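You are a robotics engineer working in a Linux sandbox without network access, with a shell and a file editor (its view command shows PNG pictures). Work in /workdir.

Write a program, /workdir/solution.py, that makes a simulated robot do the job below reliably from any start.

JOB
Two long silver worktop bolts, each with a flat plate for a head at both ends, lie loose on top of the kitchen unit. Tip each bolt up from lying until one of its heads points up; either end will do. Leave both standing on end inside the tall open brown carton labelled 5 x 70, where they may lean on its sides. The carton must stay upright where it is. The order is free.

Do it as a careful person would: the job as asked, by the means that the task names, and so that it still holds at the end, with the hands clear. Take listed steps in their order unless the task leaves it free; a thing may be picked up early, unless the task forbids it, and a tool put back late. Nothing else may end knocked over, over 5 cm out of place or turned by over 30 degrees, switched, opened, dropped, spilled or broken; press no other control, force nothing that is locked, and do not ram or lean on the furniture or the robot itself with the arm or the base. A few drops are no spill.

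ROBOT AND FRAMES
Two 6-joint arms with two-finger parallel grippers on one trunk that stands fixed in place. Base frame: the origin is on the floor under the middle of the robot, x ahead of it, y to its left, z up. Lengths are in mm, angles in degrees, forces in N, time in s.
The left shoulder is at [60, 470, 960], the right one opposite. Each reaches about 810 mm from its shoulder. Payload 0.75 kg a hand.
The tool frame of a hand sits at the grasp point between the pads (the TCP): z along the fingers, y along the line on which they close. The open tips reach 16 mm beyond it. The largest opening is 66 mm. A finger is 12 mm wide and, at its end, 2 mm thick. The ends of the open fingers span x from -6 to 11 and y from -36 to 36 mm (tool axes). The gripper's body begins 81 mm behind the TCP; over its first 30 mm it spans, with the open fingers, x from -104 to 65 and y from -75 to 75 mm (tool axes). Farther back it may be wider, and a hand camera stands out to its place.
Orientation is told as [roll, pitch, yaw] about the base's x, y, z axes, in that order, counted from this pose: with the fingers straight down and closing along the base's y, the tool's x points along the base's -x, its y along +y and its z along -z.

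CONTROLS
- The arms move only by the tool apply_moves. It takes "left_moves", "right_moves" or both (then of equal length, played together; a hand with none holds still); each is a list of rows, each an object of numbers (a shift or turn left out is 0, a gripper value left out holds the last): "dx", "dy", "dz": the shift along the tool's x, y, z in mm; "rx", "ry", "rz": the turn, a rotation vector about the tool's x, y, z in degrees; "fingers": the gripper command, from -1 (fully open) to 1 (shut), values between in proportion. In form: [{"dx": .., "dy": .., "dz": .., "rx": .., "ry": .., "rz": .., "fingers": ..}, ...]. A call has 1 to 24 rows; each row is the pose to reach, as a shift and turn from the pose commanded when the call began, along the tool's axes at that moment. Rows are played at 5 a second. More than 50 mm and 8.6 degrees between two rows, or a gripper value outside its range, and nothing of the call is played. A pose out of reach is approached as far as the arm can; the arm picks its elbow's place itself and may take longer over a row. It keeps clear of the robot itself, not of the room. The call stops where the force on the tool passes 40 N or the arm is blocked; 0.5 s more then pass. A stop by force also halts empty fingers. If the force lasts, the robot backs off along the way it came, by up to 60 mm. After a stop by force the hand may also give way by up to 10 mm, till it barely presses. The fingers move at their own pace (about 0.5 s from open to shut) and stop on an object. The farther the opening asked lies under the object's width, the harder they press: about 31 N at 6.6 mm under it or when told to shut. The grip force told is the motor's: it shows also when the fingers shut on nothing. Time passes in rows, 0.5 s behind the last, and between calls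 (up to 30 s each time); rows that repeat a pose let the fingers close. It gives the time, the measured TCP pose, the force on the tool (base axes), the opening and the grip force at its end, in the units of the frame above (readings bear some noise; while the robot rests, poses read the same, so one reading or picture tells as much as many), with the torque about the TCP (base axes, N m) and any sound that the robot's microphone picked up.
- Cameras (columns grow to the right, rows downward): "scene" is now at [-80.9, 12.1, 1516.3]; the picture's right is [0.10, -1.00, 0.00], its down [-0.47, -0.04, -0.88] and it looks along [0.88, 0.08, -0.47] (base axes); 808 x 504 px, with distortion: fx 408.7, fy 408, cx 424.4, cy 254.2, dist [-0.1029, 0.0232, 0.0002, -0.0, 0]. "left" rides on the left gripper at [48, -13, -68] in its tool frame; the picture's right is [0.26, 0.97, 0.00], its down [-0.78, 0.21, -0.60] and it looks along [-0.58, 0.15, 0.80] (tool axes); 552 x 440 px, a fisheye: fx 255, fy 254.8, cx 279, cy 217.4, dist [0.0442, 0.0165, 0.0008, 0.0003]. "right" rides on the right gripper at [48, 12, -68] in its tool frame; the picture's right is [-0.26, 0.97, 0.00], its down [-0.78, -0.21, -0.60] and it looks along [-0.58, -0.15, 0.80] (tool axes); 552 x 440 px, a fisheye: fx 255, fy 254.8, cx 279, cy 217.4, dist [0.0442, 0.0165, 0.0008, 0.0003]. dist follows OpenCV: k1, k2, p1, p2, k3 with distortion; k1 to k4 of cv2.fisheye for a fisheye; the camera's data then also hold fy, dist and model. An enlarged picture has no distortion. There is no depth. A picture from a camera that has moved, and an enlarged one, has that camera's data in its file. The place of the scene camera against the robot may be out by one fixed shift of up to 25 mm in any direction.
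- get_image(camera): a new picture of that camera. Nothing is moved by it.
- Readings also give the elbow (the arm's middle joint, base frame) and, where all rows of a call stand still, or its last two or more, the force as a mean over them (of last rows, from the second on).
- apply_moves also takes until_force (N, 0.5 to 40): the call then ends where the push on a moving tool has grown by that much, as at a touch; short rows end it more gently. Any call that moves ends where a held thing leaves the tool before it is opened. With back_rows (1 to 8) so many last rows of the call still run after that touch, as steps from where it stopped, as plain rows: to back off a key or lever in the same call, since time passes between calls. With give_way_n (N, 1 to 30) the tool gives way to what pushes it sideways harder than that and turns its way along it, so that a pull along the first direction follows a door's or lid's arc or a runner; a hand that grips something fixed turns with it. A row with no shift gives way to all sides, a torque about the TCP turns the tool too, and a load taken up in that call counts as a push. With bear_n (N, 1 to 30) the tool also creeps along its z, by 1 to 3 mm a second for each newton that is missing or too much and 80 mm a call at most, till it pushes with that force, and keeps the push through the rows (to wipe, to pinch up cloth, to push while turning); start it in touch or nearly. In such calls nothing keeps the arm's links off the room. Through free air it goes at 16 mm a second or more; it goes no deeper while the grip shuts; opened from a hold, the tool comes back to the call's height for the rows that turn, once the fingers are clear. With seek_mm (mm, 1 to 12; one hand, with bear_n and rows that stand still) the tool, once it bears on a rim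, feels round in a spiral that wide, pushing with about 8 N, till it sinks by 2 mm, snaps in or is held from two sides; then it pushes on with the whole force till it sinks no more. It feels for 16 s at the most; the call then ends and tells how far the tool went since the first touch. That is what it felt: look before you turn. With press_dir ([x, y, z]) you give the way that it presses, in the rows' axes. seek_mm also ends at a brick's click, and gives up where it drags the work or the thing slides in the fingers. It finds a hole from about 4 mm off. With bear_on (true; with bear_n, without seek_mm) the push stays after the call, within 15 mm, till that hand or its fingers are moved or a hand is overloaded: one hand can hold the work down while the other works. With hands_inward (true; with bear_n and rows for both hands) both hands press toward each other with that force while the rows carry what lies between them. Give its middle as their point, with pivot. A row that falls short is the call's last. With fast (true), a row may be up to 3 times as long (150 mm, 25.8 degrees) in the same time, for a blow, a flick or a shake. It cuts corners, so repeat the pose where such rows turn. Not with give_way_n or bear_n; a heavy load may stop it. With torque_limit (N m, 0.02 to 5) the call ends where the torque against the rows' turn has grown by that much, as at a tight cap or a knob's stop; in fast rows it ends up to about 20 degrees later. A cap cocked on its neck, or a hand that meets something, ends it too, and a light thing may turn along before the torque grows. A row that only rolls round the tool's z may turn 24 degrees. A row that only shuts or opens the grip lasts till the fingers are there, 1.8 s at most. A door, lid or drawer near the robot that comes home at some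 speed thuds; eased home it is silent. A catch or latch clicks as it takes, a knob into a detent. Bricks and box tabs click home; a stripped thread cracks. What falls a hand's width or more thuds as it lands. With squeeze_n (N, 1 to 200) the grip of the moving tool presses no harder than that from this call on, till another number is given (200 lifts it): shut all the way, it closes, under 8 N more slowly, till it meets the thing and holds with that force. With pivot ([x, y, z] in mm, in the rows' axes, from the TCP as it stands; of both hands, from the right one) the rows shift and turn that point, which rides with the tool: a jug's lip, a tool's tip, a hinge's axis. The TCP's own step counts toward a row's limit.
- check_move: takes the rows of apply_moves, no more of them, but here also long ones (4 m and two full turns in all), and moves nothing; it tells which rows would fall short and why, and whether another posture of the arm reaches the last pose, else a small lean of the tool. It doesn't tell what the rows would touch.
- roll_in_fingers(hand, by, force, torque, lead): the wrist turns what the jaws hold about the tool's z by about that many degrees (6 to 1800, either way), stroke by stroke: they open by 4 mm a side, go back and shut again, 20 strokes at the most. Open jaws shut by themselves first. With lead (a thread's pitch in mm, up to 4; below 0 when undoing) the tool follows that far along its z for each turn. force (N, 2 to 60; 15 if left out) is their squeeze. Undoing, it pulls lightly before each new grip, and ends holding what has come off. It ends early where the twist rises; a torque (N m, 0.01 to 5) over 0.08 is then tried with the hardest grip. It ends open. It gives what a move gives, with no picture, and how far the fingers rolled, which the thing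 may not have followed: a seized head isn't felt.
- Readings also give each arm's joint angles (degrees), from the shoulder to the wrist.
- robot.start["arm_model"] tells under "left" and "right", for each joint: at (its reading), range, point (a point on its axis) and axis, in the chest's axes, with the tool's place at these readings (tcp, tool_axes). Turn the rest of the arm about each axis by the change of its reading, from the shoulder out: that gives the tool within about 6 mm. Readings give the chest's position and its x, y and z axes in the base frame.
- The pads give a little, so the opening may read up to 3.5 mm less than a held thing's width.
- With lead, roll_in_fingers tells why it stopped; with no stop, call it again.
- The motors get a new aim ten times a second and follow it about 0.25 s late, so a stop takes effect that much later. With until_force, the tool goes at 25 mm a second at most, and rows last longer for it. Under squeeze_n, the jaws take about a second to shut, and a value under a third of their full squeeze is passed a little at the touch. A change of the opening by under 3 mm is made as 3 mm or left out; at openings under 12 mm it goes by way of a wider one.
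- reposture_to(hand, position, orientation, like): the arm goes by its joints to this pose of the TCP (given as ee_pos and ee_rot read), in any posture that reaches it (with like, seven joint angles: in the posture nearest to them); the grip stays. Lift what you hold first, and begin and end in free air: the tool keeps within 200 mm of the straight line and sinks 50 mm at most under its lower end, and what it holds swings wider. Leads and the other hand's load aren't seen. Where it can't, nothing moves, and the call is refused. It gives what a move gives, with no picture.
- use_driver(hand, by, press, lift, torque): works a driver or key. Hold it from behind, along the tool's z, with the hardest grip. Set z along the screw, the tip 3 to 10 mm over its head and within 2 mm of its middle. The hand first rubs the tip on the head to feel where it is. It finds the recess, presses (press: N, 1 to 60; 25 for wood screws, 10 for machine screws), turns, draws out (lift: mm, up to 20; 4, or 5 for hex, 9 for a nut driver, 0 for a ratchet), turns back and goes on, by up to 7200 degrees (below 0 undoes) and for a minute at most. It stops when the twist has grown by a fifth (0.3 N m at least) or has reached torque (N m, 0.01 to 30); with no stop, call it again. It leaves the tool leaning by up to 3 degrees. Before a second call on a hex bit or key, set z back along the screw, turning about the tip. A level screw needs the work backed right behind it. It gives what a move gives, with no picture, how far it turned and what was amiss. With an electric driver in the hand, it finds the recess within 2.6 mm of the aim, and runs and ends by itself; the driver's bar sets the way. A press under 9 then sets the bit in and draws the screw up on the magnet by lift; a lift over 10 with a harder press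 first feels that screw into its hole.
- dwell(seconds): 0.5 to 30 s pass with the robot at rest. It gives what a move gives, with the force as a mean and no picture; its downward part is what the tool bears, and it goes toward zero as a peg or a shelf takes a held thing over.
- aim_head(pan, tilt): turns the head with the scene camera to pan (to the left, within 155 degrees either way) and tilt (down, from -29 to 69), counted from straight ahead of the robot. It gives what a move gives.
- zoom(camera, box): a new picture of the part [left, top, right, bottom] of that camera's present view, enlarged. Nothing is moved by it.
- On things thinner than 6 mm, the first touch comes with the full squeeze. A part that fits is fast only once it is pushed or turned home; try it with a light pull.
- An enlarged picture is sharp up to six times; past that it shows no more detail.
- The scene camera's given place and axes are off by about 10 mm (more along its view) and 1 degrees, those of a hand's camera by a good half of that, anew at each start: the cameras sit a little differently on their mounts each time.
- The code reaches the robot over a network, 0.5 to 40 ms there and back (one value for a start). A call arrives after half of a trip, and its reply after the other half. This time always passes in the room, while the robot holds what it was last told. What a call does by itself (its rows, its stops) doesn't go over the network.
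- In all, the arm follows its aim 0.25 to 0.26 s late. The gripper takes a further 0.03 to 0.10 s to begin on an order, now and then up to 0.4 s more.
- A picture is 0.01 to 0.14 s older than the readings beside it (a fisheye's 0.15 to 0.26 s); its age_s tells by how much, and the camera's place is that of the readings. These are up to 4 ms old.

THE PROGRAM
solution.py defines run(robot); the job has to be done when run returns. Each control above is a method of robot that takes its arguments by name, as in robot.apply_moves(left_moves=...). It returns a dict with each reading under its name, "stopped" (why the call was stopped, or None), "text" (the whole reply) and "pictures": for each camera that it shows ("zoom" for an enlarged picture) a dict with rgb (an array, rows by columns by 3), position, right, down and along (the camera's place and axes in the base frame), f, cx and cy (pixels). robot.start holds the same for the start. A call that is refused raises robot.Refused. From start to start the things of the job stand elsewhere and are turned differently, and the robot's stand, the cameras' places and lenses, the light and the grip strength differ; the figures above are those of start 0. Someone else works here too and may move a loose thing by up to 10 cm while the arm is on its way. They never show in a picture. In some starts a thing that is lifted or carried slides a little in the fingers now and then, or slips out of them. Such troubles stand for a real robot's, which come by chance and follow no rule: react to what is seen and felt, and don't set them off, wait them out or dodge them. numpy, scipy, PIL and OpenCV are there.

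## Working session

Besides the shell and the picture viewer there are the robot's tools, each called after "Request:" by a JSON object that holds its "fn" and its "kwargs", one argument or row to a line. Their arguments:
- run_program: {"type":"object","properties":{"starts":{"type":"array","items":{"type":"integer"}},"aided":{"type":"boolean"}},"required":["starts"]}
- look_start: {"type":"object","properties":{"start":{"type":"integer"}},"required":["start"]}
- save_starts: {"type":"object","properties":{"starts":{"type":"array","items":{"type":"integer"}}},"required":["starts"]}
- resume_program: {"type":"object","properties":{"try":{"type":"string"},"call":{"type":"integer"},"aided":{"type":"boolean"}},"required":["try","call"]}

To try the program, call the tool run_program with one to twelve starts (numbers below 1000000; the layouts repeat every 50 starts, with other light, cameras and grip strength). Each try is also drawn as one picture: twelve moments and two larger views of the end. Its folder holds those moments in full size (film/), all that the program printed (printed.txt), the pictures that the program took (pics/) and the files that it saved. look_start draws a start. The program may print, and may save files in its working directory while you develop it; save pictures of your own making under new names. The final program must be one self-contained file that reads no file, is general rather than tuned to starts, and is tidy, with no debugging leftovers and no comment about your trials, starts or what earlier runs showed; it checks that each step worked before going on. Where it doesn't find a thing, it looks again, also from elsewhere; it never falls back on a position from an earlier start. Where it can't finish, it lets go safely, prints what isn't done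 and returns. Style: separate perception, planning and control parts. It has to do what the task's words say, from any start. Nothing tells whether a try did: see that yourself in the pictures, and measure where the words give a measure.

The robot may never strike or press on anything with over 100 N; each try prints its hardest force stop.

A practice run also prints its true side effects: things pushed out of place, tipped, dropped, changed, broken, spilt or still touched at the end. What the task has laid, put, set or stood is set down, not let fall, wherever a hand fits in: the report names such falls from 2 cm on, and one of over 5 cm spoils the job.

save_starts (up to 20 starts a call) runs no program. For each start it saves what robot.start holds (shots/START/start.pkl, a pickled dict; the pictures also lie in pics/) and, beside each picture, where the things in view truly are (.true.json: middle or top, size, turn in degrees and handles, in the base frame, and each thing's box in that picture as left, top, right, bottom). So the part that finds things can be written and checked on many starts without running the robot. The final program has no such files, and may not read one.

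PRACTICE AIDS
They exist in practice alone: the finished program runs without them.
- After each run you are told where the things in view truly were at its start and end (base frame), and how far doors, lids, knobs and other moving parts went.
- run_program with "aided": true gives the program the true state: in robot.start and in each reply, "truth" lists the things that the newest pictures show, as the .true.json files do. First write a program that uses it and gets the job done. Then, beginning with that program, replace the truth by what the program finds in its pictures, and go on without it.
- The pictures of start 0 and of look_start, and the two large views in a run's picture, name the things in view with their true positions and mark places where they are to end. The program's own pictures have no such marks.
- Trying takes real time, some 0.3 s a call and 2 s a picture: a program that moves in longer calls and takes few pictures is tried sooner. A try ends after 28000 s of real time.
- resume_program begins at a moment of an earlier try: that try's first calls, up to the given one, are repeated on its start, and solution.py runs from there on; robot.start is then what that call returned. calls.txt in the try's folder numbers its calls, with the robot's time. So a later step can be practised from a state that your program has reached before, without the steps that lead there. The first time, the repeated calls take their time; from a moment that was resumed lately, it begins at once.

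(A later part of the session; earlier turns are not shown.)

```bash
cd /workdir && cat src/d_finders.py src/e_planning.py
```

```text
def best_fit(shape, views, starts, spread, prior=None, pivot=(0, 0, 0)):
    """The best of several fits, or None."""
    fits = [Fit(shape, views, start, spread, prior, pivot) for start in starts]
    return max(fits, key=lambda fit: fit.support, default=None)


def guess_cartons(view):
    """Places at worktop height, within the arms' reach, whose outline is like the carton's."""
    seeds = [make_pose([x, y, 930], rot(yaw * Z)) for x in (300, 440, 580)
             for y in range(-450, 451, 150) for yaw in range(0, 360, 15)]
    fits = [Fit(CARTON, [view], pose, [40, 40, 40, 1, 1, 10], reaches=(3, 2, 1.5, 1, 1))
            for pose in sweep(view, CARTON, seeds, 85, 3.5, Z, 16)]
    return [fit.pose for fit in sorted(fits, key=lambda fit: -fit.support)]


def fit_carton(view, place):
    """The upright carton near this place, however it is turned."""
    sight = unit(place + 70 * Z - view.eye)
    seeds = [make_pose(place + depth * sight, rot(yaw * Z))
             for yaw in range(0, 360, 6) for depth in (-90, -45, 0, 45)]
    return best_fit(CARTON, [view], sweep(view, CARTON, seeds, 90, 1.8, None, 16),
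                    [40, 40, 40, 1, 1, 10])


def refit(shape, views, pose, shift, turn, pivot=np.zeros(3)):
    """A thing that is within about this shift and turn of a pose. The last view is searched."""
    view, spot = views[-1], make_pose(carry(pose, pivot[None])[0])
    sight = unit(spot[:3, 3] - view.eye)
    turns = np.array(list(itertools.product((0, -0.7, 0.7), repeat=3))) * turn
    if turn > 5:
        turns = np.vstack([turns, turns[1:] / 2])
    depths = np.arange(-(shift // 10), shift // 10 + 1) * 10 * shift / max(shift, 10)
    seeds = [moved(spot, depth * sight, vector) @ inv(spot) @ pose
             for vector in turns for depth in depths]
    grain = max(0.5, 1.6 / view.scale(spot[:3, 3]))
    starts = sweep(view, shape, seeds, shift + 4, grain, None, 8, pivot)
    return best_fit(shape, views, starts + [pose], [shift / 2] * 3 + [turn / 2] * 3, pose, pivot)


def fit_carton_from_above(views, pose):
    """The carton from close above, where its flat rim is easier to find than the whole of it."""
    rise = CARTON_HEIGHT * Z
    seeds = [pose @ make_pose(rise + depth * Z, rot(yaw * Z))
             for depth in range(-30, 31, 5) for yaw in range(-8, 9, 2)]
    fits = [refit(CARTON, views, mouth @ make_pose(-rise), 5, 6, rise)
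            for mouth in sweep(views[-1], MOUTH, seeds, 45, 1.0, pose[:3, 2], 4)]
    return max(fits, key=lambda fit: fit.support, default=None)


def end_for_end(pose):
    """The pose of a bolt turned round, with its plates in the same two places."""
    return pose @ make_pose(sum(PLATE_X.values()) * X, rot(180 * Z))


def fit_lying_bolts(view, centre, reach):
    """Fits of bolts that lie within reach of centre on the level plane through it, best first."""
    fits = []
    for roll, height in ((0, PLATE_HALF[2]), (90, PLATE_HALF[1])):
        middle = centre + height * Z
        seeds = [make_pose(middle, rot(yaw * Z) @ rot(roll * X)) for yaw in range(0, 180, 3)]
        above = view.from_above(middle, reach + BOLT_HALF + 15, 1.3)
        for pose in sweep(above, BOLT, seeds, reach, 1.5, Z, 6):
            fits.append(best_fit(BOLT, [view], [pose, end_for_end(pose)], [10, 10, 3, 2, 2, 4]))
    return sorted(fits, key=lambda fit: -fit.support)


def brownness(view, points):
    """How yellow, for its brightness, the picture is at those of the points that it shows."""
    points = points[view.shows(points)]
    if len(points) < 4:
        return np.inf
    colours = view.colours(view.project(points))
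    return np.median(colours[:, 2] / (colours[:, 0] + 16))


def fit_upper_plates(view, carton):
    """Fits of silver plates at about the height of the carton's rim, best first."""
    tilts = [0 * Z] + [16 * level(side) for side in range(0, 360, 45)]
    seeds = [carton @ make_pose(height * Z, rot(tilt) @ rot(spin * Z) @ rot(-90 * Y))
             for height in (127, 138) for tilt in tilts for spin in range(0, 180, 7)]
    fits = [Fit(PLATE, [view], pose, [3, 3, 5, 8, 8, 4])
            for pose in sweep(view, PLATE, seeds, CARTON_HALF[0], 0.8, Z, 40)]
    face = np.array(list(itertools.product([PLATE_HALF[0]], (-12, -9, -6, 6, 9, 12), (-5, 0, 5))))
    card = brownness(view, carry(carton, MOUTH.points * 0.93 + (CARTON_HEIGHT - 6) * Z))
    best = []
    for fit in sorted(fits, key=lambda fit: -fit.support):
        if (brownness(view, carry(fit.pose, face)) < 0.8 * card
                and sum(gap(fit.pose, other.pose)[0] < 12 for other in best) < 2):
            best.append(fit)
    return best


def stands_in(carton, bolt):
    """Whether a bolt is within the carton's walls, with its foot down by the floor."""
    corners = carry(inv(carton) @ bolt, BOLT.corners)
    return (np.abs(corners[:, :2]) < CARTON_HALF + 7).all() and -8 < corners[:, 2].min() < 28


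def fit_standing_bolt(view, carton):
    """The best fit of a bolt on end in the carton (or None): first its upper plate, then its foot."""
    feet = carry(carton, np.array(list(itertools.product(range(-30, 31, 5), range(-20, 21, 5), [0]))))
    fits = []
    for plate in fit_upper_plates(view, carton)[:5]:
        top, ups = plate.pose[:3, 3], unit(plate.pose[:3, 3] - feet)
        thirds = unit(np.cross(ups, plate.pose[:3, 1]))
        tops = make_pose(top, np.stack([ups, np.cross(thirds, ups), thirds], -1))
        for end, turn in ((1, 0), (-1, 180)):
            pivot = PLATE_X[end] * X
            seeds = tops @ make_pose(axes=rot(turn * Z)) @ make_pose(-pivot)
            fits += [Fit(BOLT, [view], pose, [2, 2, 3, 3, 3, 3], None, pivot)
                     for pose in sweep(view, BOLT, seeds, 1, 0.8, Z, 4, pivot)]
    return max((fit for fit in fits if stands_in(carton, fit.pose)),
               key=lambda fit: fit.support, default=None)


def fit_camera_mount(view):
    """Where a hand's camera truly sits in the tool frame, from its view of the open fingers."""
    tips = fingertips_shape(FULL_OPENING)
    seeds = [make_pose(depth * view.pose[:3, 2]) for depth in range(-12, 13, 3)]
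    fit = best_fit(tips, [view], sweep(view, tips, seeds, 14, 0.5, None, 4),
                   [5, 5, 5, 0.5, 0.5, 0.5], np.eye(4))
    return inv(fit.pose) @ view.pose


def fit_held_bolt(views, held, end):
    """A bolt between the fingers (tool frame), which square it up; it may have slid or swung."""
    stub = stub_middle(end)
    pinch = make_pose(carry(held, stub[None])[0] * [1, 0, 1])
    rod = unit(held[:3, 0] * [1, 0, 1])
    axes = rot(np.degrees(np.cross(held[:3, 0], rod))) @ held[:3, :3]
    sight = unit(pinch[:3, 3] - views[-1].eye)

    def seed(swing=0, roll=0, depth=0):
        turned = make_pose(axes=axes @ rot(roll * X))
        return moved(pinch, depth * sight, swing * Y) @ turned @ make_pose(-stub)

    def fit(swings, rolls, doubt):
        seeds = itertools.starmap(seed, itertools.product(swings, rolls, (-3, 0, 3)))
        starts = [seed()] + sweep(views[-1], BOLT, seeds, 8, 0.5, None, 6, stub)
        return best_fit(BOLT, views, starts, [3, 0.7, 2.5, 5, doubt, 2], seed(), stub)

    firm, swung = fit([0], range(-10, 11, 5), 0.3), fit(range(-96, 43, 6), [0], 30)
    return swung if swung.support > firm.support + 20 else firm


# ======================================================================================
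# Planning
# ======================================================================================

Pick = namedtuple("Pick", "worth arm bolt end grip")
Placing = namedtuple("Placing", "worth side beside above inside down away bolt")
Handover = namedtuple("Handover", "worth bolt grip")

BEST_LEAN = 25.0        # of a hand that takes a stub, outward along the bolt
TIP_HEIGHT = 3.0        # of the fingertips' corner over the surface that a stub lies on
SLANTS = np.array([0, 0.15, 0.3, 0.45])     # of a bolt as it enters the carton
FOREARM_RADIUS = 45.0
ROUTE_ROOM = 35.0


class Setback(Exception):
    """A step did not work out."""


def stub_grip(end, lean=BEST_LEAN, swing=0.0, roll=0.0):
    """The hand's pose in the bolt's frame for a pinch on the stub beyond one plate.

    The hand leans outward with its camera toward the rod. Held so, a bolt can be stood on the
    carton's floor with the fingers still above the rim.
    """
    outward = end * X
    axes = rot(lean * np.cross(Z, outward)) @ np.column_stack([-outward, np.cross(Z, outward), -Z])
    length, low, high = FINGER[0][:3]
    corners = np.array([[low, 0, length], [high, 0, length]]) @ axes.T
    skew = GRIP_OPENING / 2 * abs(np.sin(np.radians(swing)))     # keeps both tips off the plate
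    position = ((STUB + skew - corners[1] @ outward) * outward
                + (TIP_HEIGHT - PLATE_HALF[2] - corners[0, 2]) * Z)
    pinch = make_pose(stub_middle(end))
    turn = make_pose(axes=rot(roll * X) @ rot(swing * Z))
    return pinch @ turn @ inv(pinch) @ make_pose(position, axes)


def hangs_loose(held, end):
    """Whether a held bolt has swung far down toward the line of the fingers."""
    return angle_between(-end * held[:3, 0], Z) < 90 - BEST_LEAN - 20


def way_in(bolt, end, grip):
    """The hand's poses on its way to a grip: three to look from, and the grip itself."""
    hand = bolt @ grip
    outward = end * bolt[:3, 0]
    up = unit((hand[:3, 2] @ outward) * outward - hand[:3, 2])
    steps = np.array([[110, -25], [45, 14], [18, 9], [0, 0]])
    return moved(hand, steps @ [up, outward])


def way_off(bolt, end, grip):
    """The pose of a hand that has let go of a stub and drawn back from it."""
    hand = bolt @ grip
    return moved(hand, 30 * end * bolt[:3, 0] - 40 * hand[:3, 2])


def way_up(bolt, end, grip):
    """The hand's poses as it lifts a bolt and draws it back along its rod."""
    return moved(bolt @ grip, np.array([[25, 4], [70, 25]]) @ [Z, end * bolt[:3, 0]])


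def clearance(shape, poses, things):
    """How far a shape, at each of its poses, stays from things (pairs of shape and pose)."""
    least = np.full(poses.shape[:-2], 500.0)
    for other, place in things:
        between = inv(place) @ poses
        least = np.minimum(least, other.distance(carry(between, shape.corners)).min(-1))
        least = np.minimum(least, shape.distance(carry(inv(between), other.wire)).min(-1))
    return least


def lowest(shape, poses):
    return carry(poses, shape.corners)[..., 2].min(-1)


def ease(value, least, ample):
    """0 where a value is ample, -1 where it is just enough, and no good at all below that."""
    share = np.minimum((value - least) / (ample - least), 1)
    return np.where(share < 0, -np.inf, -(1 - share) ** 2)


def reach_ease(arm, paths, least):
    """How easily an arm follows each path (poses along the last axis) without a flip."""
    joints = arm.joints_for(paths)
    smooth = np.abs(np.diff(joints, axis=-2)).max((-1, -2)) < 70
    return ease(np.where(smooth, arm.model.margin(joints).min(-1), -1), least, 18)


def hanging_hand(held, end, foot, up, back):
    """Poses of a hand, come from the side back, whose bolt stands on foot and points along up."""
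    top = end * held[:3, 0]
    behind = unit(top[2] * top - Z)
    back, up = np.broadcast_arrays(unit(back - (back * up).sum(-1, keepdims=True) * up), up)
    axes = np.stack([back, np.cross(up, back), up], -1) @ [behind, np.cross(top, behind), top]
    return make_pose(foot - axes @ (held[:3, 3] - BOLT_HALF * top), axes)


class Planner:
    """Chooses grips, meeting places and ways, given what is known of the things on the unit."""

    def __init__(self, arms):
        self.arms = arms
        self.carton = None
        self.lying, self.standing = [], []

    @property
    def table(self):
        return self.carton[2, 3]

    def other(self, arm):
        return next(other for other in self.arms if other is not arm)

    def things(self, but=None):
        bolts = [(BOLT, pose) for pose in self.lying + self.standing if pose is not but]
        return [(CARTON, self.carton)] + bolts

    def next_pick(self, tried):
        """The best way to take up one of the lying bolts, shunning what failed before."""
        picks, onward = [], {}
        for bolt, arm, end in itertools.product(self.lying, self.arms, (1, -1)):
            flat = np.degrees(np.arctan2(-bolt[2, 1], bolt[2, 2]))
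            ways = np.array(list(itertools.product((25, 20, 15), (0, -9, 9), (0, -7, 7))))
            grips = np.array([stub_grip(end, lean, swing, flat + roll) for lean, swing, roll in ways])
            paths = np.array([np.vstack([way_in(bolt, end, g), way_up(bolt, end, g)]) for g in grips])
            room = clearance(HAND, paths, self.things(but=bolt))
            worth = (reach_ease(arm, paths, 4) + ease(room.min(-1), 8, 35) + ease(room[:, 0], 20, 50)
                     - np.abs(ways - [BEST_LEAN, 0, 0]) @ [0.03, 0.04, 0.06])
            for index in np.flatnonzero(np.isfinite(worth)):
                key = (arm.side, end, ways[index, 0])
                if key not in onward:
                    onward[key] = self.onward_worth(arm, inv(stub_grip(end, key[2])), end)
                pick = Pick(0, arm, bolt, end, grips[index])
                again = sum(np.less(gap(bolt @ pick.grip, pose), (15, 4)).all() for pose in tried)
                picks.append(pick._replace(worth=worth[index] + onward[key] - 0.3 * again))
        return max(picks, key=lambda pick: pick.worth, default=None)

    def onward_worth(self, arm, held, end):
        return max(self.placing(arm, held, end).worth, self.worth_by_other(arm, end), -9)

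    def worth_by_other(self, arm, end):
        """What it is worth to pass the bolt to the other hand and let that place it."""
        return self.placing(self.other(arm), inv(stub_grip(-end)), -end).worth - 1.0

    def room_in_carton(self, bolts):
        """How far bolts in the carton's mouth stay from its walls and from a standing bolt."""
        corners = carry(inv(self.carton) @ bolts, BOLT.corners)
        walls = (CARTON_HALF - CARD - np.abs(corners[..., :2])).min(-1)
        walls = np.where(corners[..., 2] < CARTON_HEIGHT + 8, walls, 500).min(-1)
        return np.minimum(walls, clearance(BOLT, bolts, [(BOLT, pose) for pose in self.standing]))

    def placing(self, arm, held, end, least=7.0, side=None):
        """The best way into the carton for a held bolt, from any side or from near this one.

        The bolt goes in where the mouth is freest, leaning toward the hand if the reach needs
        it, and is set down tipped a little toward a corner, where it then comes to rest.
        """
        best = Placing(-np.inf, *[None] * 7)
        for side in np.arange(0, 360, 10.0) if side is None else side + np.arange(-20, 21, 10.0):
            back = level(side)

            def hand(foot, up):
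                return hanging_hand(held, end, carry(self.carton, foot.reshape(-1, 3)).reshape(
                    foot.shape), unit(up @ self.carton[:3, :3].T), back)

            if arm.model.margin(arm.joints_for(hand(CARD * Z, Z))) < -25:
                continue
            spot = self.freest_spot(hand, held)
            for foot, up in self.resting_places(hand, held):
                paths = self.ways_down(hand, back, spot, foot, up)
                worth = (reach_ease(arm, paths, least) - 0.04 * (foot[2] - CARD) - 0.6 * SLANTS
                         - 0.3 * (angle_between(back, -X) < 25))
                if worth.max() > best.worth:
                    worth += self.room_ease(paths, held)
                if worth.max() > best.worth:
                    path = paths[worth.argmax()]
                    best = Placing(worth.max(), side, path[0], path[1], path[2:4], path[4:7],
                                   path[7], path[6] @ held)
        return best

    def freest_spot(self, hand, held):
        """Where in the mouth the lower plate has the most room (the carton's frame)."""
        spots = np.array(list(itertools.product(range(-21, 22, 7), range(-14, 15, 7), [110.0])))
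        room = self.room_in_carton(hand(spots, Z) @ held)
        return spots[np.argmax(room - 0.02 * np.hypot(*spots.T[:2]))] * [1, 1, 0]

    def resting_places(self, hand, held):
        """For each corner: the bolt's foot, as low as the rim lets the hand go, and its rod."""
        half = np.abs((inv(self.carton) @ hand(0 * Z, Z) @ held)[:3, :3]) @ PLATE_HALF
        for corner in itertools.product((-1, 1), (-1, 1), [0]):
            tipped = np.multiply(corner, [4, 11, 0])
            foot = corner * (np.r_[CARTON_HALF - CARD, 0] - half - 4.5) - tipped
            feet, up = foot + np.outer(CARD + np.arange(0, 13, 1.5), Z), Z + tipped / 135
            free = clearance(HAND, hand(feet, up), self.things()) > 1.5
            if free.any():
                yield feet[free.argmax()], up

    def ways_down(self, hand, back, spot, foot, up):
        """For each slant: the hand beside, above and in the carton, down, and away again."""
        slanted = Z + SLANTS[:, None, None] * (back @ self.carton[:3, :3])
        feet = spot + (CARTON_HEIGHT - 15) * Z + np.array([[37], [8], [-25]]) * slanted
        entry = hand(feet, slanted)
        shares = np.array([[1], [2], [3]]) / 3
        down = hand(feet[:, 2:] + shares * (foot - feet[:, 2:]), slanted + shares * (up - slanted))
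        return np.concatenate([moved(entry[:, :1], 85 * back), entry, down,
                               moved(down[:, 2:], 45 * back + 30 * Z)], 1)

    def room_ease(self, paths, held):
        bolt_room = self.room_in_carton(paths[:, 2:7] @ held)
        hand_room = clearance(HAND, np.delete(paths, 6, 1), self.things()).min(1)
        flap_room = clearance(HAND, paths, [(FLAP, self.carton)]).min(1)
        return (ease(bolt_room[:, :2].min(1), -2, 10) + 0.5 * ease(bolt_room[:, 2:].min(1), -6, 4)
                + ease(hand_room, 3, 12) + ease(flap_room, 3, 15))

    def handover(self, giver, held, end):
        """Where to hold a bolt, low over the unit, so that the other hand can take its far end."""
        taker, grip = self.other(giver), stub_grip(-end)
        toward_giver = 90 * np.sign(giver.model.shoulder[1])
        places = list(itertools.product((-90, -45, 0), range(-150, 151, 50), (90, 150, 210, 270)))
        places = np.array(places) + [self.carton[0, 3], 0, self.table]
        turns = [rot((toward_giver + 90 - 90 * end + yaw) * Z) @ rot(tilt * Y)
                 for yaw in (-30, 0, 30) for tilt in (-15, 0, 15)]
        axes = np.array([rot(-roll * np.sign(turn[1, 0]) * turn[:, 0]) @ turn
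                         for turn in turns for roll in (0, 25, 50, 75)])
        bolts = make_pose(places[:, None], axes).reshape(-1, 4, 4)
        taking = bolts[:, None] @ way_in(np.eye(4), -end, grip)
        giving = bolts[:, None] @ np.array([inv(held), way_off(np.eye(4), end, inv(held))])
        worth = (reach_ease(taker, taking, 5) + reach_ease(giver, giving, 5)
                 + (bolts[:, 0, 3] - self.carton[0, 3]) / 150 - (bolts[:, 2, 3] - self.table) / 400)
        order = np.argsort(-worth)[:400]
        hands = np.concatenate([taking[order], giving[order]], 1)
        room = np.minimum(self.room_for(HAND, hands).min(1), self.room_for(BOLT, bolts[order]))
        worth = worth[order] + ease(room, 30, 60)
        return Handover(worth.max(), bolts[order[worth.argmax()]], grip)

    def laying(self, arm, held, end, places):
        """The hand's way down with a bolt, however it hangs, to where a bolt has lain; or None.

        The bolt's free end touches first, and the hand then sinks in an arc round that end.
        """
        best = -np.inf, None
        for place, turn, along in itertools.product(places, (0, 180), (0, -20, 20)):
            bolt = make_pose(np.r_[place[:2, 3], self.table + PLATE_HALF[1]] + along * place[:3, 0],
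                             rot((heading(place[:3, 0]) + turn) * Z))
            hand, outward = bolt @ stub_grip(end), end * bolt[:3, 0]
            sag = np.arcsin(np.clip(end * (hand @ held)[2, 0], 0, 1)) * np.linspace(1, 0, 6)
            arc = moved(hand, 1.8 * BOLT_HALF * np.c_[np.sin(sag), np.cos(sag) - 1] @ [Z, outward])
            path = np.vstack([moved(arc[:1], 50 * Z), arc, moved(arc[-1:], 70 * Z + 20 * outward)])
            room = min(clearance(HAND, path, self.things()).min(), clearance(BOLT, bolt, self.things()))
            worth = reach_ease(arm, path, 2) + ease(room, 10, 35) - abs(along) / 100
            if worth > best[0]:
                best = worth, path
        return best[1]

    def lookout(self, arm, lens, tried):
        """The pose from which a hand's camera (a view in the tool frame) best sees into the carton.

        Standpoints near those that were tried count for less.
        """
        mouth = carry(self.carton, CARTON_HEIGHT * Z[None])[0]
        toward = heading(arm.model.shoulder - mouth)
        axes = Rotation.from_euler("ZYZ", list(itertools.product(
            toward + np.arange(150, 211, 30), (110, 130, 150), range(-150, 151, 30))), True).as_matrix()
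        sights = np.array([unit(level(side) * slope + Z) for slope in (0.15, 0.4, 0.8)
                           for side in range(0, 360, 30)])
        eyes = np.vstack([mouth + far * sights for far in (160, 210, 260)])
        poses = make_pose(eyes[:, None] - axes @ lens.eye, axes).reshape(-1, 4, 4)
        joints = arm.joints_for(poses)
        rim = carry(self.carton, box_corners([*-CARTON_HALF, 100], [*CARTON_HALF, CARTON_HEIGHT]))
        local = carry(inv(poses), rim)
        hidden = ~lens.unblocked(local.reshape(-1, 3)).reshape(-1, len(rim))
        seen = (lens.inside(lens.project(local), 35) & ~hidden).mean(1)
        stale = sum((np.linalg.norm(eyes - eye, axis=1) < 45 for eye in tried), np.zeros(len(eyes)))
        eyes = np.repeat(carry(inv(self.carton), eyes) - CARTON_HEIGHT * Z, len(axes), 0)
        worth = (ease(arm.model.margin(joints), 5, 15) + ease(seen, 0.7, 1) - stale.repeat(len(axes))
                 - np.hypot(eyes[:, 0], eyes[:, 1] + 20) / eyes[:, 2] - eyes[:, 2] / 400
                 - 0.5 * (eyes[:, 1] > 0.12 * eyes[:, 2]) - np.abs(joints - arm.aim).max(1) / 600)
        order = np.argsort(-worth)[:200]
        worth = worth[order] + ease(self.room_for(OPEN_HAND, poses[order]), 25, 45)
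        return worth.max(), poses[order[worth.argmax()]]

    def room_for(self, shape, poses, more=()):
        return np.minimum(clearance(shape, poses, self.things() + list(more)),
                          lowest(shape, poses) - self.table + 15)

    def route(self, arm, goal, held=None, more=()):
        """Joint angles to pass through on the way to goal, clear of the things and the unit."""
        more = [(OPEN_HAND, self.other(arm).pose), *more]
        detours = itertools.product((0, -20, 20), (0, -15, -30, -45), (0, -20, 20), [0], (0, -35), [0])
        best = -np.inf, None
        for detour in sorted(detours, key=np.linalg.norm):
            stations = arm.aim + np.outer([0, 0.2, 0.8, 1], goal - arm.aim)
            stations[1:3] = np.clip(stations[1:3] + detour, arm.model.low + 3, arm.model.high - 3)
            path = np.vstack([np.linspace(a, b, 14) for a, b in zip(stations, stations[1:])])
            elbows, wrists, hands = arm.model.links(path)
            hands = moved(hands, arm.shift)
            forearms = arm.shift + elbows + np.linspace(0, 1, 6)[:, None, None] * (wrists - elbows)
            rooms = [self.room_for(OPEN_HAND if held is None else HAND, hands, more),
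                     CARTON.distance(carry(inv(self.carton), forearms)).min(0) - FOREARM_RADIUS,
                     *([] if held is None else [self.room_for(BOLT, hands @ held, more)])]
            spare = min((room - min(ROUTE_ROOM, room[0] - 2, room[-1] - 2)).min() for room in rooms)
            spare = min(spare, arm.model.margin(path[1:-1]).min() + 3)
            if spare > best[0]:
                best = spare, stations[1:]
            if spare >= 0:
                break
        if best[0] < -15:
            raise Setback(f"the {arm.side} arm has no clear way")
        return best[1]
```

```bash
cd /workdir && cat src/f_control.py dev/debug.py dev/tools.py dev/show.py dev/brief.sh dev/t15.py dev/peeks.py dev/t10.py
```

```text
# ======================================================================================
# Control
# ======================================================================================

TOOL_DOWN = np.diag([-1.0, 1.0, -1.0])
JOINT_FRICTION = np.array([0.17, 0.9, 0.5, 0.25, 0.25, 0.25])   # the lead that gets a joint going
JOINT_SAG = np.array([0.0, -0.7, 0.15, 0.0, 0.0, 0.0])          # the lead that bears its weight


class Arm:
    """One soft arm. Its pose is what it reads, put right by what the cameras last saw."""

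    def __init__(self, robot, side):
        self.robot, self.side = robot, side
        self.model = Kinematics(robot.start, side)
        self.shift, self.twist = np.zeros(3), np.zeros(3)
        self.trim = np.zeros(6)
        self.fingers = -1.0
        self.note(robot.start)
        self.command, self.aim, self.home = self.reading, self.joints, self.joints

    def note(self, reply):
        axes = Rotation.from_euler("xyz", reply[f"{self.side}_ee_rot"], degrees=True).as_matrix()
        self.reading = make_pose(reply[f"{self.side}_ee_pos"], axes @ TOOL_DOWN)
        self.opening = reply[f"{self.side}_grip_width"]

    @property
    def joints(self):
        return self.model.joints(self.reading)

    @property
    def pose(self):
        return moved(self.reading, self.shift, self.twist)

    def correct(self, pose):
        """Take it that the hand truly is at this pose."""
        self.shift, self.twist = np.split(offset(pose, self.reading), 2)

    def joints_for(self, poses):
        return self.model.joints(moved(poses, -self.shift, -self.twist))

    def play(self, commands):
        """Send command poses as rows, split so that none is too long."""
        poses = []
        for last, pose in zip([self.command] + commands, commands):
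            parts = int(max(np.divide(gap(pose, last), (48, 8.3)))) + 1
            poses += [blend(last, pose, (k + 1) / parts) for k in range(parts)]
        for first in range(0, len(poses), 24):
            steps = inv(self.command) @ np.array(poses[first:first + 24])
            rows = [dict(zip(("dx", "dy", "dz", "rx", "ry", "rz", "fingers"),
                             map(float, (*step[:3, 3], *rotvec(step[:3, :3]), self.fingers))))
                    for step in steps]
            reply = self.robot.apply_moves(**{f"{self.side}_moves": rows})
            self.note(reply)
            if reply["stopped"] or "out of reach" in reply["text"]:
                print("   t", reply["clock"], self.reading[:3, 3], "" if reply["stopped"] else [l for l in reply["text"].splitlines() if "reach" in l]) #DBG
                self.command, self.aim = self.reading, self.joints
                raise Setback(f"the {self.side} arm stopped short: {reply['stopped'] or 'no reach'}")
            self.command = poses[first + len(rows) - 1]

    def follow(self, path):
        """Run through joint angles. Each joint's command leads by its friction, till it is there."""
        leads, lead = [], np.zeros(6)
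        for step in np.diff([self.aim, *path], axis=0):
            lead = np.clip(lead + 8 * step, -JOINT_FRICTION, JOINT_FRICTION)
            leads.append(lead)
        self.aim = path[-1]
        joints = np.vstack([np.add(path, leads), self.aim + lead, self.aim + lead, self.aim])
        self.play(list(self.model.pose(joints + self.trim + JOINT_SAG)))
        LOG.append((self.side, path, self.trim.copy(), lead, self.joints)) #DBG

    def swing(self, stations):
        """Go through these joint angles, all joints moving evenly from one to the next."""
        shares = np.linspace(0, 1, 100)[:, None]
        path = np.vstack([a + shares * (b - a) for a, b in zip([self.aim, *stations], stations)])
        poses = self.model.pose(path)
        efforts = [max(np.divide(gap(a, b), (28, 7))) for a, b in zip(poses, poses[1:])]
        done = np.cumsum([0] + efforts)
        marks = np.linspace(0, done[-1], int(done[-1]) + 2)[1:-1]
        self.follow([*path[np.searchsorted(done, marks)], path[-1]])

    def glide(self, *poses, step=15.0):
        """Go in straight lines through these poses, by so many millimetres a row."""
        path, start = [], moved(self.model.pose(self.aim), self.shift, self.twist)
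        for pose in poses:
            rows = int(max(np.divide(gap(pose, start), (step, step / 3)))) + 1
            path += [blend(start, pose, (k + 1) / rows) for k in range(rows)]
            start = pose
        path = self.joints_for(np.array(path))
        if np.abs(np.diff([self.aim, *path], axis=0)).max() > 60:
            raise Setback(f"the {self.side} wrist would have to flip")
        self.follow(path)

    def settle(self, within=1.5):
        """In free air: trim the command till the arm reads what it aims at."""
        for _ in range(3):
            if np.less(gap(self.reading, self.model.pose(self.aim)), (within, 1.5)).all():
                break
            goal, self.aim = self.aim, self.joints
            self.trim += 0.5 * (goal - self.aim)
            self.follow([goal])

    def relax(self):
        """Stop pressing on whatever the hand has met."""
        self.aim = self.joints
        self.follow([self.aim])

    def open_on_the_way(self, opening):
        self.fingers = 1 - 2 * opening / FULL_OPENING

    def grip(self, opening):
        self.open_on_the_way(opening)
        self.play([self.command] * 4)

    @property
    def pinches(self):
        """Whether the shut fingers have a rod between them."""
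        return self.fingers > 0.9 and ROD_RADIUS < self.opening < 3 * ROD_RADIUS

import pickle, time
np.set_printoptions(precision=1,suppress=True,linewidth=170)
LOG=[]; NOTES=[]; SETBACKS=[]; STATE={}
class Spy:
    def __init__(s,robot): s.r=robot; s.start=robot.start; s.Refused=robot.Refused; STATE['n']=0; STATE['truth']=robot.start.get('truth'); STATE['spy']=s; STATE['clock']=0
    def __getattr__(s,name):
        def call(**kw):
            r=getattr(s.r,name)(**kw); STATE['n']+=1
            if r.get('truth'): STATE['truth']=r['truth']
            if 'clock' in r: STATE['clock']=r['clock']
            return r
        return call
def pack(v): return dict(jpg=cv2.imencode('.png',v.rgb)[1],pose=v.pose.copy(),focal=v.focal,centre=v.centre,lens=v.lens,fisheye=v.fisheye,blockers=[(sh.solids,p,g) for sh,p,g in v.blockers])
def note(tag,fit,views,shape,prior=None):
    print(f"#{len(NOTES)} c{STATE['n']} t{STATE['clock']:.0f} {tag}",'none' if not fit else f'{fit.score:.2f} n{fit.count}',offset(fit.pose,prior) if fit and prior is not None else '')
    NOTES.append(dict(tag=tag,pose=fit and fit.pose,score=fit and fit.score,prior=prior,views=[pack(v) for v in views],shape='BOLT' if shape is BOLT else 'CARTON',truth=STATE['truth']))
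def truth_check(carton,pose):
    th=STATE['truth']
    if not th: return
    c=[t for t in th if 'box' in t['name']]; bs=[t for t in th if 'bolt' in t['name']]
    if not c or not bs: return
    c=c[0]; R=rot(c['yaw']*Z); C=make_pose(np.array([*c['centre'][:2],945.])-4*R[:,1],R); P=C@inv(carton)@pose
    b=min(bs,key=lambda t:np.linalg.norm(t['centre']-P[:3,3]))
    print('   vs truth: centre',P[:3,3]-b['centre'],'tilt',round(np.degrees(np.arcsin(abs(P[2,0]))),1),b['tilt'])
def dump(robot): pickle.dump(dict(notes=NOTES,log=LOG,truth=robot.start.get('truth')),open('data.pkl','wb'))
import builtins
LOGF=[]
def print(*a):
    if not LOGF: LOGF.append(open('log.txt','w',buffering=1))
    builtins.print(*a,file=LOGF[0])
    if str(a[0]).startswith(('Setback','Both','Not done')): builtins.print(f"t{STATE['clock']:.0f}",str(a[0])[:110])
import pickle,glob,time,json,sys
import numpy as np
np.set_printoptions(precision=2,suppress=True,linewidth=170)
LOG=[]
for f in sorted(glob.glob('/workdir/src/*.py')): exec(compile(open(f).read(),f,'exec'))
def draw(view,items,up=1):
    im=view.rgb[:,:,::-1].copy()
    if up!=1: im=cv2.resize(im,None,fx=up,fy=up,interpolation=cv2.INTER_CUBIC)
    for shape,pose in items:
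        pts,px,n=view.outline(shape,pose); use=view.inside(px)&view.unblocked(pts)
        if not use.any(): continue
        e,m=view.nearest_edges(px[use],n[use],1.0)
        for p,nn,mm in zip((px[use]+.5)*up-.5,n[use],m):
            t=nn[::-1]*[-1,1]*1.5*up
            cv2.line(im,tuple(np.round((p-t)*16).astype(int)),tuple(np.round((p+t)*16).astype(int)),(0,255,0) if mm>0.4 else (0,0,255),1,cv2.LINE_AA,4)
    return im
def crop(view,im,shape,pose,size,pad=12):
    px=view.project(carry(pose,shape.corners)); lo=np.clip(px.min(0)-pad,0,view.size-20).astype(int); hi=np.clip(px.max(0)+pad,lo+20,view.size).astype(int)
    k=im.shape[1]/view.size[0]; c=im[int(lo[1]*k):int(hi[1]*k),int(lo[0]*k):int(hi[0]*k)]
    return fitin(c,size)
def fitin(c,size):
    s=min(size[0]/c.shape[1],size[1]/c.shape[0]); c=cv2.resize(c,(max(1,int(c.shape[1]*s)),max(1,int(c.shape[0]*s))),interpolation=cv2.INTER_AREA if s<1 else cv2.INTER_CUBIC)
    return np.pad(c,((0,size[1]-c.shape[0]),(0,size[0]-c.shape[1]),(0,0)))
def grid(ims,cols,out='/workdir/dbg/m.png'):
    ims=list(ims)
    while len(ims)%cols: ims.append(np.zeros_like(ims[0]))
    cv2.imwrite(out,np.vstack([np.hstack(ims[k:k+cols]) for k in range(0,len(ims),cols)]))
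def label(im,t): cv2.putText(im,t,(3,14),0,0.45,(0,255,255),1,cv2.LINE_AA); return im
def true_carton(t):
    R=rot(t['yaw']*Z); return make_pose(np.array([*t['centre'][:2],945.])-4*R[:,1],R)
def true_bolt(t): return make_pose(t['centre'],rot(t['yaw']*Z))
def load_pic(f):
    d=json.load(open(f[:-3]+'json')); d['rgb']=cv2.imread(f)[:,:,::-1].copy(); return d

R0=np.diag([-1.,1,-1])
def read_pose(r,side): return make_pose(r[side+'_ee_pos'],Rotation.from_euler('xyz',r[side+'_ee_rot'],degrees=True).as_matrix()@R0)
def unpack(p):
    v=View(dict(rgb=cv2.imdecode(p['jpg'],1),position=p['pose'][:3,3],right=p['pose'][:3,0],down=p['pose'][:3,1],along=p['pose'][:3,2],f=p['focal'][0],fy=p['focal'][1],cx=p['centre'][0],cy=p['centre'][1],dist=p['lens'],model='fisheye' if p['fisheye'] else ''))
    v.blockers=[(Shape(s),P,g) for s,P,g in p['blockers']]; return v
def notes(run): return pickle.load(open(f'/workdir/runs/{run}/data.pkl','rb'))['notes']
"""show.py cols size run:note[:view] ...   (view -1 default; suffix r = raw)"""
from tools import *
cols,size=int(sys.argv[1]),int(sys.argv[2]); ims=[]; cache={}
for a in sys.argv[3:]:
    raw=a.endswith('r'); f=a.rstrip('r').split(':'); 
    if f[0]: run=f[0].replace('_','_start')
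    n=cache.setdefault(run,None) or notes(run); cache[run]=n; x=n[int(f[1])]; v=unpack(x['views'][int(f[2]) if len(f)>2 else -1])
    g=np.log(0.45)/np.log(np.clip(np.percentile(v.rgb,70),20,115)/255); v.rgb=(255*(v.rgb/255.)**g).astype(np.uint8)
    ims.append(label(fitin(draw(v,[] if raw or x['pose'] is None else [(globals()[x['shape']],x['pose'])],1),(size,size if v.size[0]<600 else size)),f"{run} #{f[1]} {x['tag']} {x['score'] or 0:.2f}"))
grid(ims,cols)
#!/bin/sh
# brief.sh run s1 s2 ...
r=$1; shift
for s in "$@"; do echo "== $s"; grep  'pick\|pinch\|Setback\|deliver\|placing\|support\|foot miss\|slipped' /workdir/runs/${r}_start$s/log.txt | cut -c1-100 | tr '\n' ';' | sed 's/pinch miss: out, up, aside/pm/g; s/foot miss/fm/g; s/  */ /g; s/pick/\npick/g; s/\[ /[/g; s/ \]/]/g'; echo; done
from tools import *
ims=[]
for run in sys.argv[1:]:
    N=notes(run)
    for k,x in enumerate(N):
        if x['tag']=='standing' and N[k-1]['tag']=='peek':
            v=unpack(x['views'][0]); C=v.blockers[1][1]; v.blockers=v.blockers[:2]
            v=v if v.size[0]==v.size[1] else v.from_above(C[:3,3]+135*Z,55,4.5); im=None; it=[]; t0=time.time(); s=''
            for n in range(3):
                f=fit_standing_bolt(v,C)
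                if not f: break
                P=inv(C)@f.pose; s+=f" | sup {f.support:.0f} sc {f.score:.2f} n{f.count} c{P[:3,3].round(0)} foot {lowest(BOLT,P):.0f}"
                if f.support<26: break
                it.append((BOLT,f.pose)); v.veil(BOLT,f.pose)
            print(run,k,s,round(time.time()-t0,1))
            ims.append(label(fitin(draw(v,it),(330,330)),f'{run} #{k} {len(it)}'))
grid(ims,4)
"""peeks.py cols size run... : raw tight peek zooms"""
from tools import *
ims=[]
for run in sys.argv[3:]:
    N=notes(run)
    for k,x in enumerate(N):
        if x['tag']=='standing' and N[k-1]['tag']=='peek':
            v=unpack(x['views'][0]); ims.append(label(fitin(v.rgb[:,:,::-1].copy(),(int(sys.argv[2]),)*2),f'{run} #{k}'))
grid(ims,int(sys.argv[1]))
from tools import *
class R: pass
def setup(s):
    st=pickle.load(open(f'../shots/{s}/start.pkl','rb')); r=R(); r.start=st
    tj=json.load(open(glob.glob(f'../shots/{s}/pics/*scene.true.json')[0])); tj=tj if isinstance(tj,list) else tj['things']
    arms=[Arm(r,'left'),Arm(r,'right')]; P=Planner(arms)
    P.carton=true_carton([t for t in tj if 'box' in t['name']][0]); P.lying=[true_bolt(t) for t in tj if 'bolt' in t['name']]
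    return arms,P
def goto(P,A,pose,held=None):
    q=A.joints_for(pose); a0=A.aim; st=P.route(A,q,held); A.aim=q; A.reading=pose
    return (st[0]-(a0+q)/2).round()[[0,1,2,4]].astype(int).tolist() if np.abs(st[0]-(a0+q)/2).max()>1 else ''
def put(A,pose): A.aim=A.joints_for(pose); A.reading=pose
def sim(arms,P):
    out=[]
    while P.lying:
        t0=time.time(); k=P.next_pick([]); t1=time.time()
        if k is None: out.append('NO PICK'); break
        A=k.arm; end=k.end; o=f'{A.side[0]}{end:+d} {k.worth:.2f} ({t1-t0:.1f}s)'
        try:
            o+=str(goto(P,A,way_in(k.bolt,end,k.grip)[0])); put(A,way_up(k.bolt,end,k.grip)[-1]); P.lying=[b for b in P.lying if b is not k.bolt]
            lean=np.degrees(np.arcsin(abs(k.grip[0,2]))); held=inv(stub_grip(end,5*round(lean/5)))
            pl=P.placing(A,held,end); ow=P.worth_by_other(A,end); o+=f' lean{lean:.0f} own {pl.worth:.2f} oth {ow:.2f}'
            if pl.worth<ow:
                t0=time.time(); h=P.handover(A,held,end); o+=f' HAND {h.worth:.2f} {(h.bolt[:3,3]-[P.carton[0,3],0,945]).round().tolist()} roll{np.degrees(np.arccos(h.bolt[2,2])):.0f} ({time.time()-t0:.1f}s)'
                o+=str(goto(P,A,h.bolt@inv(held),held)); B=P.other(A); o+=str(goto(P,B,way_in(h.bolt,-end,h.grip)[0])); put(B,h.bolt@h.grip)
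                put(A,way_off(h.bolt,end,inv(held))); o+=str(goto(P,A,A.model.pose(A.home)))
                A,held,end=B,inv(h.grip),-end; pl=P.placing(A,held,end)
            if pl.worth==-np.inf: out.append(o+' NO PLACE'); break
            L=inv(P.carton)@pl.bolt; foot=L[:3,3]-75*end*L[:3,0]
            o+=f' foot{foot.round().astype(int).tolist()} slant{angle_between(end*(pl.above@held)[:3,0],Z):.0f} room{P.room_in_carton(pl.inside@held).min():.0f}'
            o+=str(goto(P,A,pl.beside,held)); put(A,pl.away); P.standing.append(pl.bolt); o+=str(goto(P,A,A.model.pose(A.home)))
        except Setback as e: out.append(o+' '+str(e)); break
        out.append(o)
    return out
if __name__=='__main__':
    for s in map(int,sys.argv[1:]):
        arms,P=setup(s); print(s,P.carton[:2,3].round(),round(heading(P.carton[:3,0]))); 
        for o in sim(arms,P): print('    ',o,flush=True)
```

```bash
cd /workdir; grep -h ' lying ' runs/01[23]_start*/log.txt | awk '{print $5,$6}' | sort | uniq -c | awk '{printf "%s:%s(%s) ",$2,$3,$1}'; echo; echo; sed -n 28,75p runs/013_start8/log.txt | cut -c1-130; echo; cat runs/013_start11/log.txt | head -40 | cut -c1-130
```

```text
0.21:n70(1) 0.22:n170(1) 0.23:n71(1) 0.24:n173(1) 0.24:n177(1) 0.24:n180(1) 0.25:n171(1) 0.26:n183(1) 0.26:n42(1) 0.27:n178(1) 0.27:n183(1) 0.27:n43(1) 0.28:n113(1) 0.28:n173(1) 0.29:n147(1) 0.31:n172(1) 0.31:n92(1) 0.31:n93(1) 0.32:n147(1) 0.32:n174(1) 0.32:n44(1) 0.32:n94(1) 0.33:n56(1) 0.33:n57(1) 0.33:n89(1) 0.34:n191(1) 0.34:n54(1) 0.35:n43(1) 0.36:n162(1) 0.36:n170(1) 0.40:n185(1) 0.41:n103(2) 0.41:n30(1) 0.41:n83(1) 0.43:n96(1) 0.50:n107(2) 0.51:n105(2) 0.51:n106(2) 0.51:n107(1) 0.52:n105(4) 0.52:n106(1) 0.52:n96(1) 0.53:n95(2) 0.53:n96(2) 0.57:n94(2) 0.62:n180(1) 0.63:n180(1) 0.65:n181(1) 0.66:n181(2) 0.66:n182(2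) 0.67:n173(1) 0.67:n175(1) 0.67:n176(1) 0.67:n181(1) 0.67:n182(2) 0.68:n176(1) 0.68:n181(2) 0.68:n182(2) 0.68:n183(1) 0.68:n186(1) 0.69:n173(1) 0.69:n175(1) 0.69:n177(1) 0.69:n179(1) 0.69:n180(1) 0.69:n181(2) 0.70:n176(1) 0.70:n179(2) 0.70:n180(2) 0.70:n181(1) 0.71:n169(1) 0.71:n173(4) 0.71:n175(1) 0.71:n177(3) 0.71:n180(5) 0.71:n181(1) 0.72:n173(1) 0.72:n174(1) 0.72:n175(1) 0.72:n177(2) 0.72:n180(1) 0.72:n182(1) 0.72:n183(1) 0.72:n186(1) 0.73:n169(1) 0.73:n175(2) 0.73:n176(1) 0.73:n177(1) 0.73:n183(1) 0.73:n186(2) 0.74:n175(3) 0.74:n176(1) 0.74:n177(4) 0.74:n180(1) 0.74:n181(1) 0.74:n182(1) 0.74:n187(2) 0.75:n177(1) 0.75:n179(1) 0.75:n180(3) 0.75:n181(2) 

#18 c57 t74 register 0.86 n212 
#19 c57 t74 stereo 0.67 n320 [-2.7 -2.1  0.5  0.6 -1.2  0.1]
   vs truth: centre [ 0.5  0.1 -0.7] tilt 88.7 90
   foot miss [-2.2 -0.8 -2.7]
#20 c60 t80 register 0.82 n212 
#21 c62 t82 register 0.84 n169 
#22 c64 t84 register 0.88 n167 
#23 c64 t84 stereo 0.71 n112 [-1.5 -0.8  1.  -0.2 -0.1  0.1]
   vs truth: centre [ 0.5 -0.1  0. ] tilt 89.6 90
   foot miss [ 0.5  0.4 -4. ]
#24 c67 t91 register 0.77 n134 
#25 c69 t94 register 0.77 n63 
#26 c71 t96 register 0.82 n87 
#27 c71 t96 stereo 0.61 n39 [ 0.2 -0.9 -0.2  0.  -0.  -0. ]
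   foot miss [ 1.1  1.9 -0.8]
   foot miss [ 1.1  1.9 -0.8]
lookout left -0.78
#28 c77 t108 peek 0.78 n194 [ 3.3 -5.7  3.9  0.5  1.4 -0.2]
#29 c78 t108 standing 0.72 n151 
    support 70 foot -0.5
   vs truth: centre [ 1.7 -0.4  0.1] tilt 81.7 92
#30 c78 t108 standing 0.45 n78 
    support 16 foot 7.5
#31 c81 t122 carton again 0.89 n212 [-0.2  0.2  0.  -0.3 -0.3 -0.1]
#32 c85 t126 lying 0.53 n95 
pick left -1 -0.06 [0. 0. 0.]
#33 c88 t132 before hand 0.45 n268 [-23.9 -11.4   2.3  -2.6  -3.1   0.7]
#34 c90 t134 lying 0.57 n94 
#35 c93 t136 before hand 0.40 n191 [-3.7  4.1 -1.3  0.3  2.5 -0.4]
#36 c97 t140 before hand 0.49 n176 [ 0.7  5.9 -6.2 -0.1  2.8 -0.1]
#37 c101 t144 before hand 0.46 n175 [ 1.8 -1.1 -3.6  0.2  1.8 -0.3]
pinch miss: out, up, aside [ 5.4  8.7 -6.7]
#38 c105 t148 before hand 0.47 n160 [ 2.  -1.2 -5.1 -0.7  3.1 -0.2]
#39 c109 t152 before hand 0.55 n153 [-2.3  0.3 -1.   0.4  0.1 -0.6]
pinch miss: out, up, aside [-1.3  7.6 -1.3]
#40 c115 t158 before hand 0.38 n163 [ 1.5 -0.7  0.5  0.2  0.8 -0. ]
Setback: the bolt is not where it was.
#41 c119 t166 carton again 0.89 n212 [ 0.1  0.  -0.1 -0.3 -0.3  0. ]
#42 c123 t170 lying 0.51 n106 
pick left -1 -0.27 [0. 5. 0.]
#43 c126 t176 before hand 0.52 n346 [ 7.   5.  16.7 -2.4 -4.7  1.7]
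#44 c128 t178 lying 0.51 n106 
#45 c131 t180 before hand 0.55 n171 [-4.7 -2.1 -1.4  0.   0.1 -0.3]
#46 c134 t182 before hand 0.48 n168 [ 6.4  1.1  6.   0.2 -0.3 -1.1]
#47 c138 t186 before hand 0.45 n174 [-0.   6.4 -3.7 -0.2  0.9  1.3]
pinch miss: out, up, aside [ 11.5  15.4 -11.2]
#48 c143 t191 before hand 0.42 n149 [ 0.6 -1.8 -0.4  0.4 -0.  -0.7]
   t 193.5 [443.4 210.7 963. ] 

#0 c5 t5 carton 0.84 n183 
#1 c7 t8 carton 0.85 n183 
#2 c11 t14 lying 0.74 n177 
#3 c15 t18 lying 0.72 n173 
pick right 1 -0.69 [0. 0. 0.]
#4 c18 t25 before hand 0.64 n246 [ -9.6  11.  -18.7  -0.9  -2.   -1.5]
#5 c20 t28 lying 0.71 n173 
#6 c23 t31 before hand 0.08 n212 [-0.7  0.1  0.6 -0.1  0.   0.1]
Setback: the bolt is not where it was.
#7 c27 t39 carton again 0.84 n183 [-0.1  0.1  0.1  0.4  0.7  0. ]
#8 c31 t43 lying 0.74 n177 
#9 c35 t48 lying 0.74 n177 
pick right 1 -0.58 [0. 0. 0.]
#10 c38 t54 before hand 0.69 n292 [-4.7  2.3  0.2 -0.6 -0.9 -1.5]
#11 c40 t56 lying 0.74 n177 
#12 c43 t59 before hand 0.70 n211 [-0.1 -0.6  1.   0.3 -0.4 -0. ]
#13 c47 t62 before hand 0.71 n198 [ 0.3 -0.6  0.3  0.1 -0.2 -0.1]
#14 c51 t66 before hand 0.69 n190 [ 0.6 -0.4 -0.3  0.1 -0.1 -0.1]
pinch miss: out, up, aside [-1.5 -0.6 -2. ]
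opening 4.8
#15 c55 t71 in hand 0.69 n158 [ 0.4  2.  -2.4 -1.   0.   0.6]
held [-1.7  0.  -2.1 -0.4  0.2  0.5]
deliver right -0.73 -inf
#16 c59 t79 in hand 0.62 n158 [-0.3 -0.   0.1 -1.2  0.1 -0.5]
held [-2.   0.3 -1.8 -1.7  0.1  0.5]
#17 c62 t81 register 0.50 n130 
#18 c65 t84 register 0.00 n0 
Setback: the carton is not where it was.
#19 c67 t86 carton again 0.11 n54 [0.3 0.2 1.2 0.2 0.1 0. ]
#20 c72 t94 carton 0.83 n183 
#21 c74 t97 carton 0.84 n183 
deliver right -0.83 -inf
#22 c77 t104 in hand 0.62 n158 [-0.2  0.   0.  -1.1  0.1 -0.5]
held [-1.9  0.2 -1.9 -1.6  0.1  0.5]
#23 c79 t106 register 0.46 n129 
#24 c81 t108 register 0.00 n0 
Setback: the carton is not where it was.
#25 c83 t110 carton again 0.10 n53 [ 1.  -1.5  0.4 -0.1  0.   0.3]
#26 c88 t118 carton 0.84 n183 
#27 c90 t122 carton 0.84 n183 
```

```bash
cd /workdir/dev && python show.py 3 500 013_8:32 :33 013_11:10:-1 :11 013_10:40 :41; ls ../runs/013_start11/
```

```text
calls.txt
data.pkl
film
film.png
log.txt
pics
printed.txt
solution.py
```

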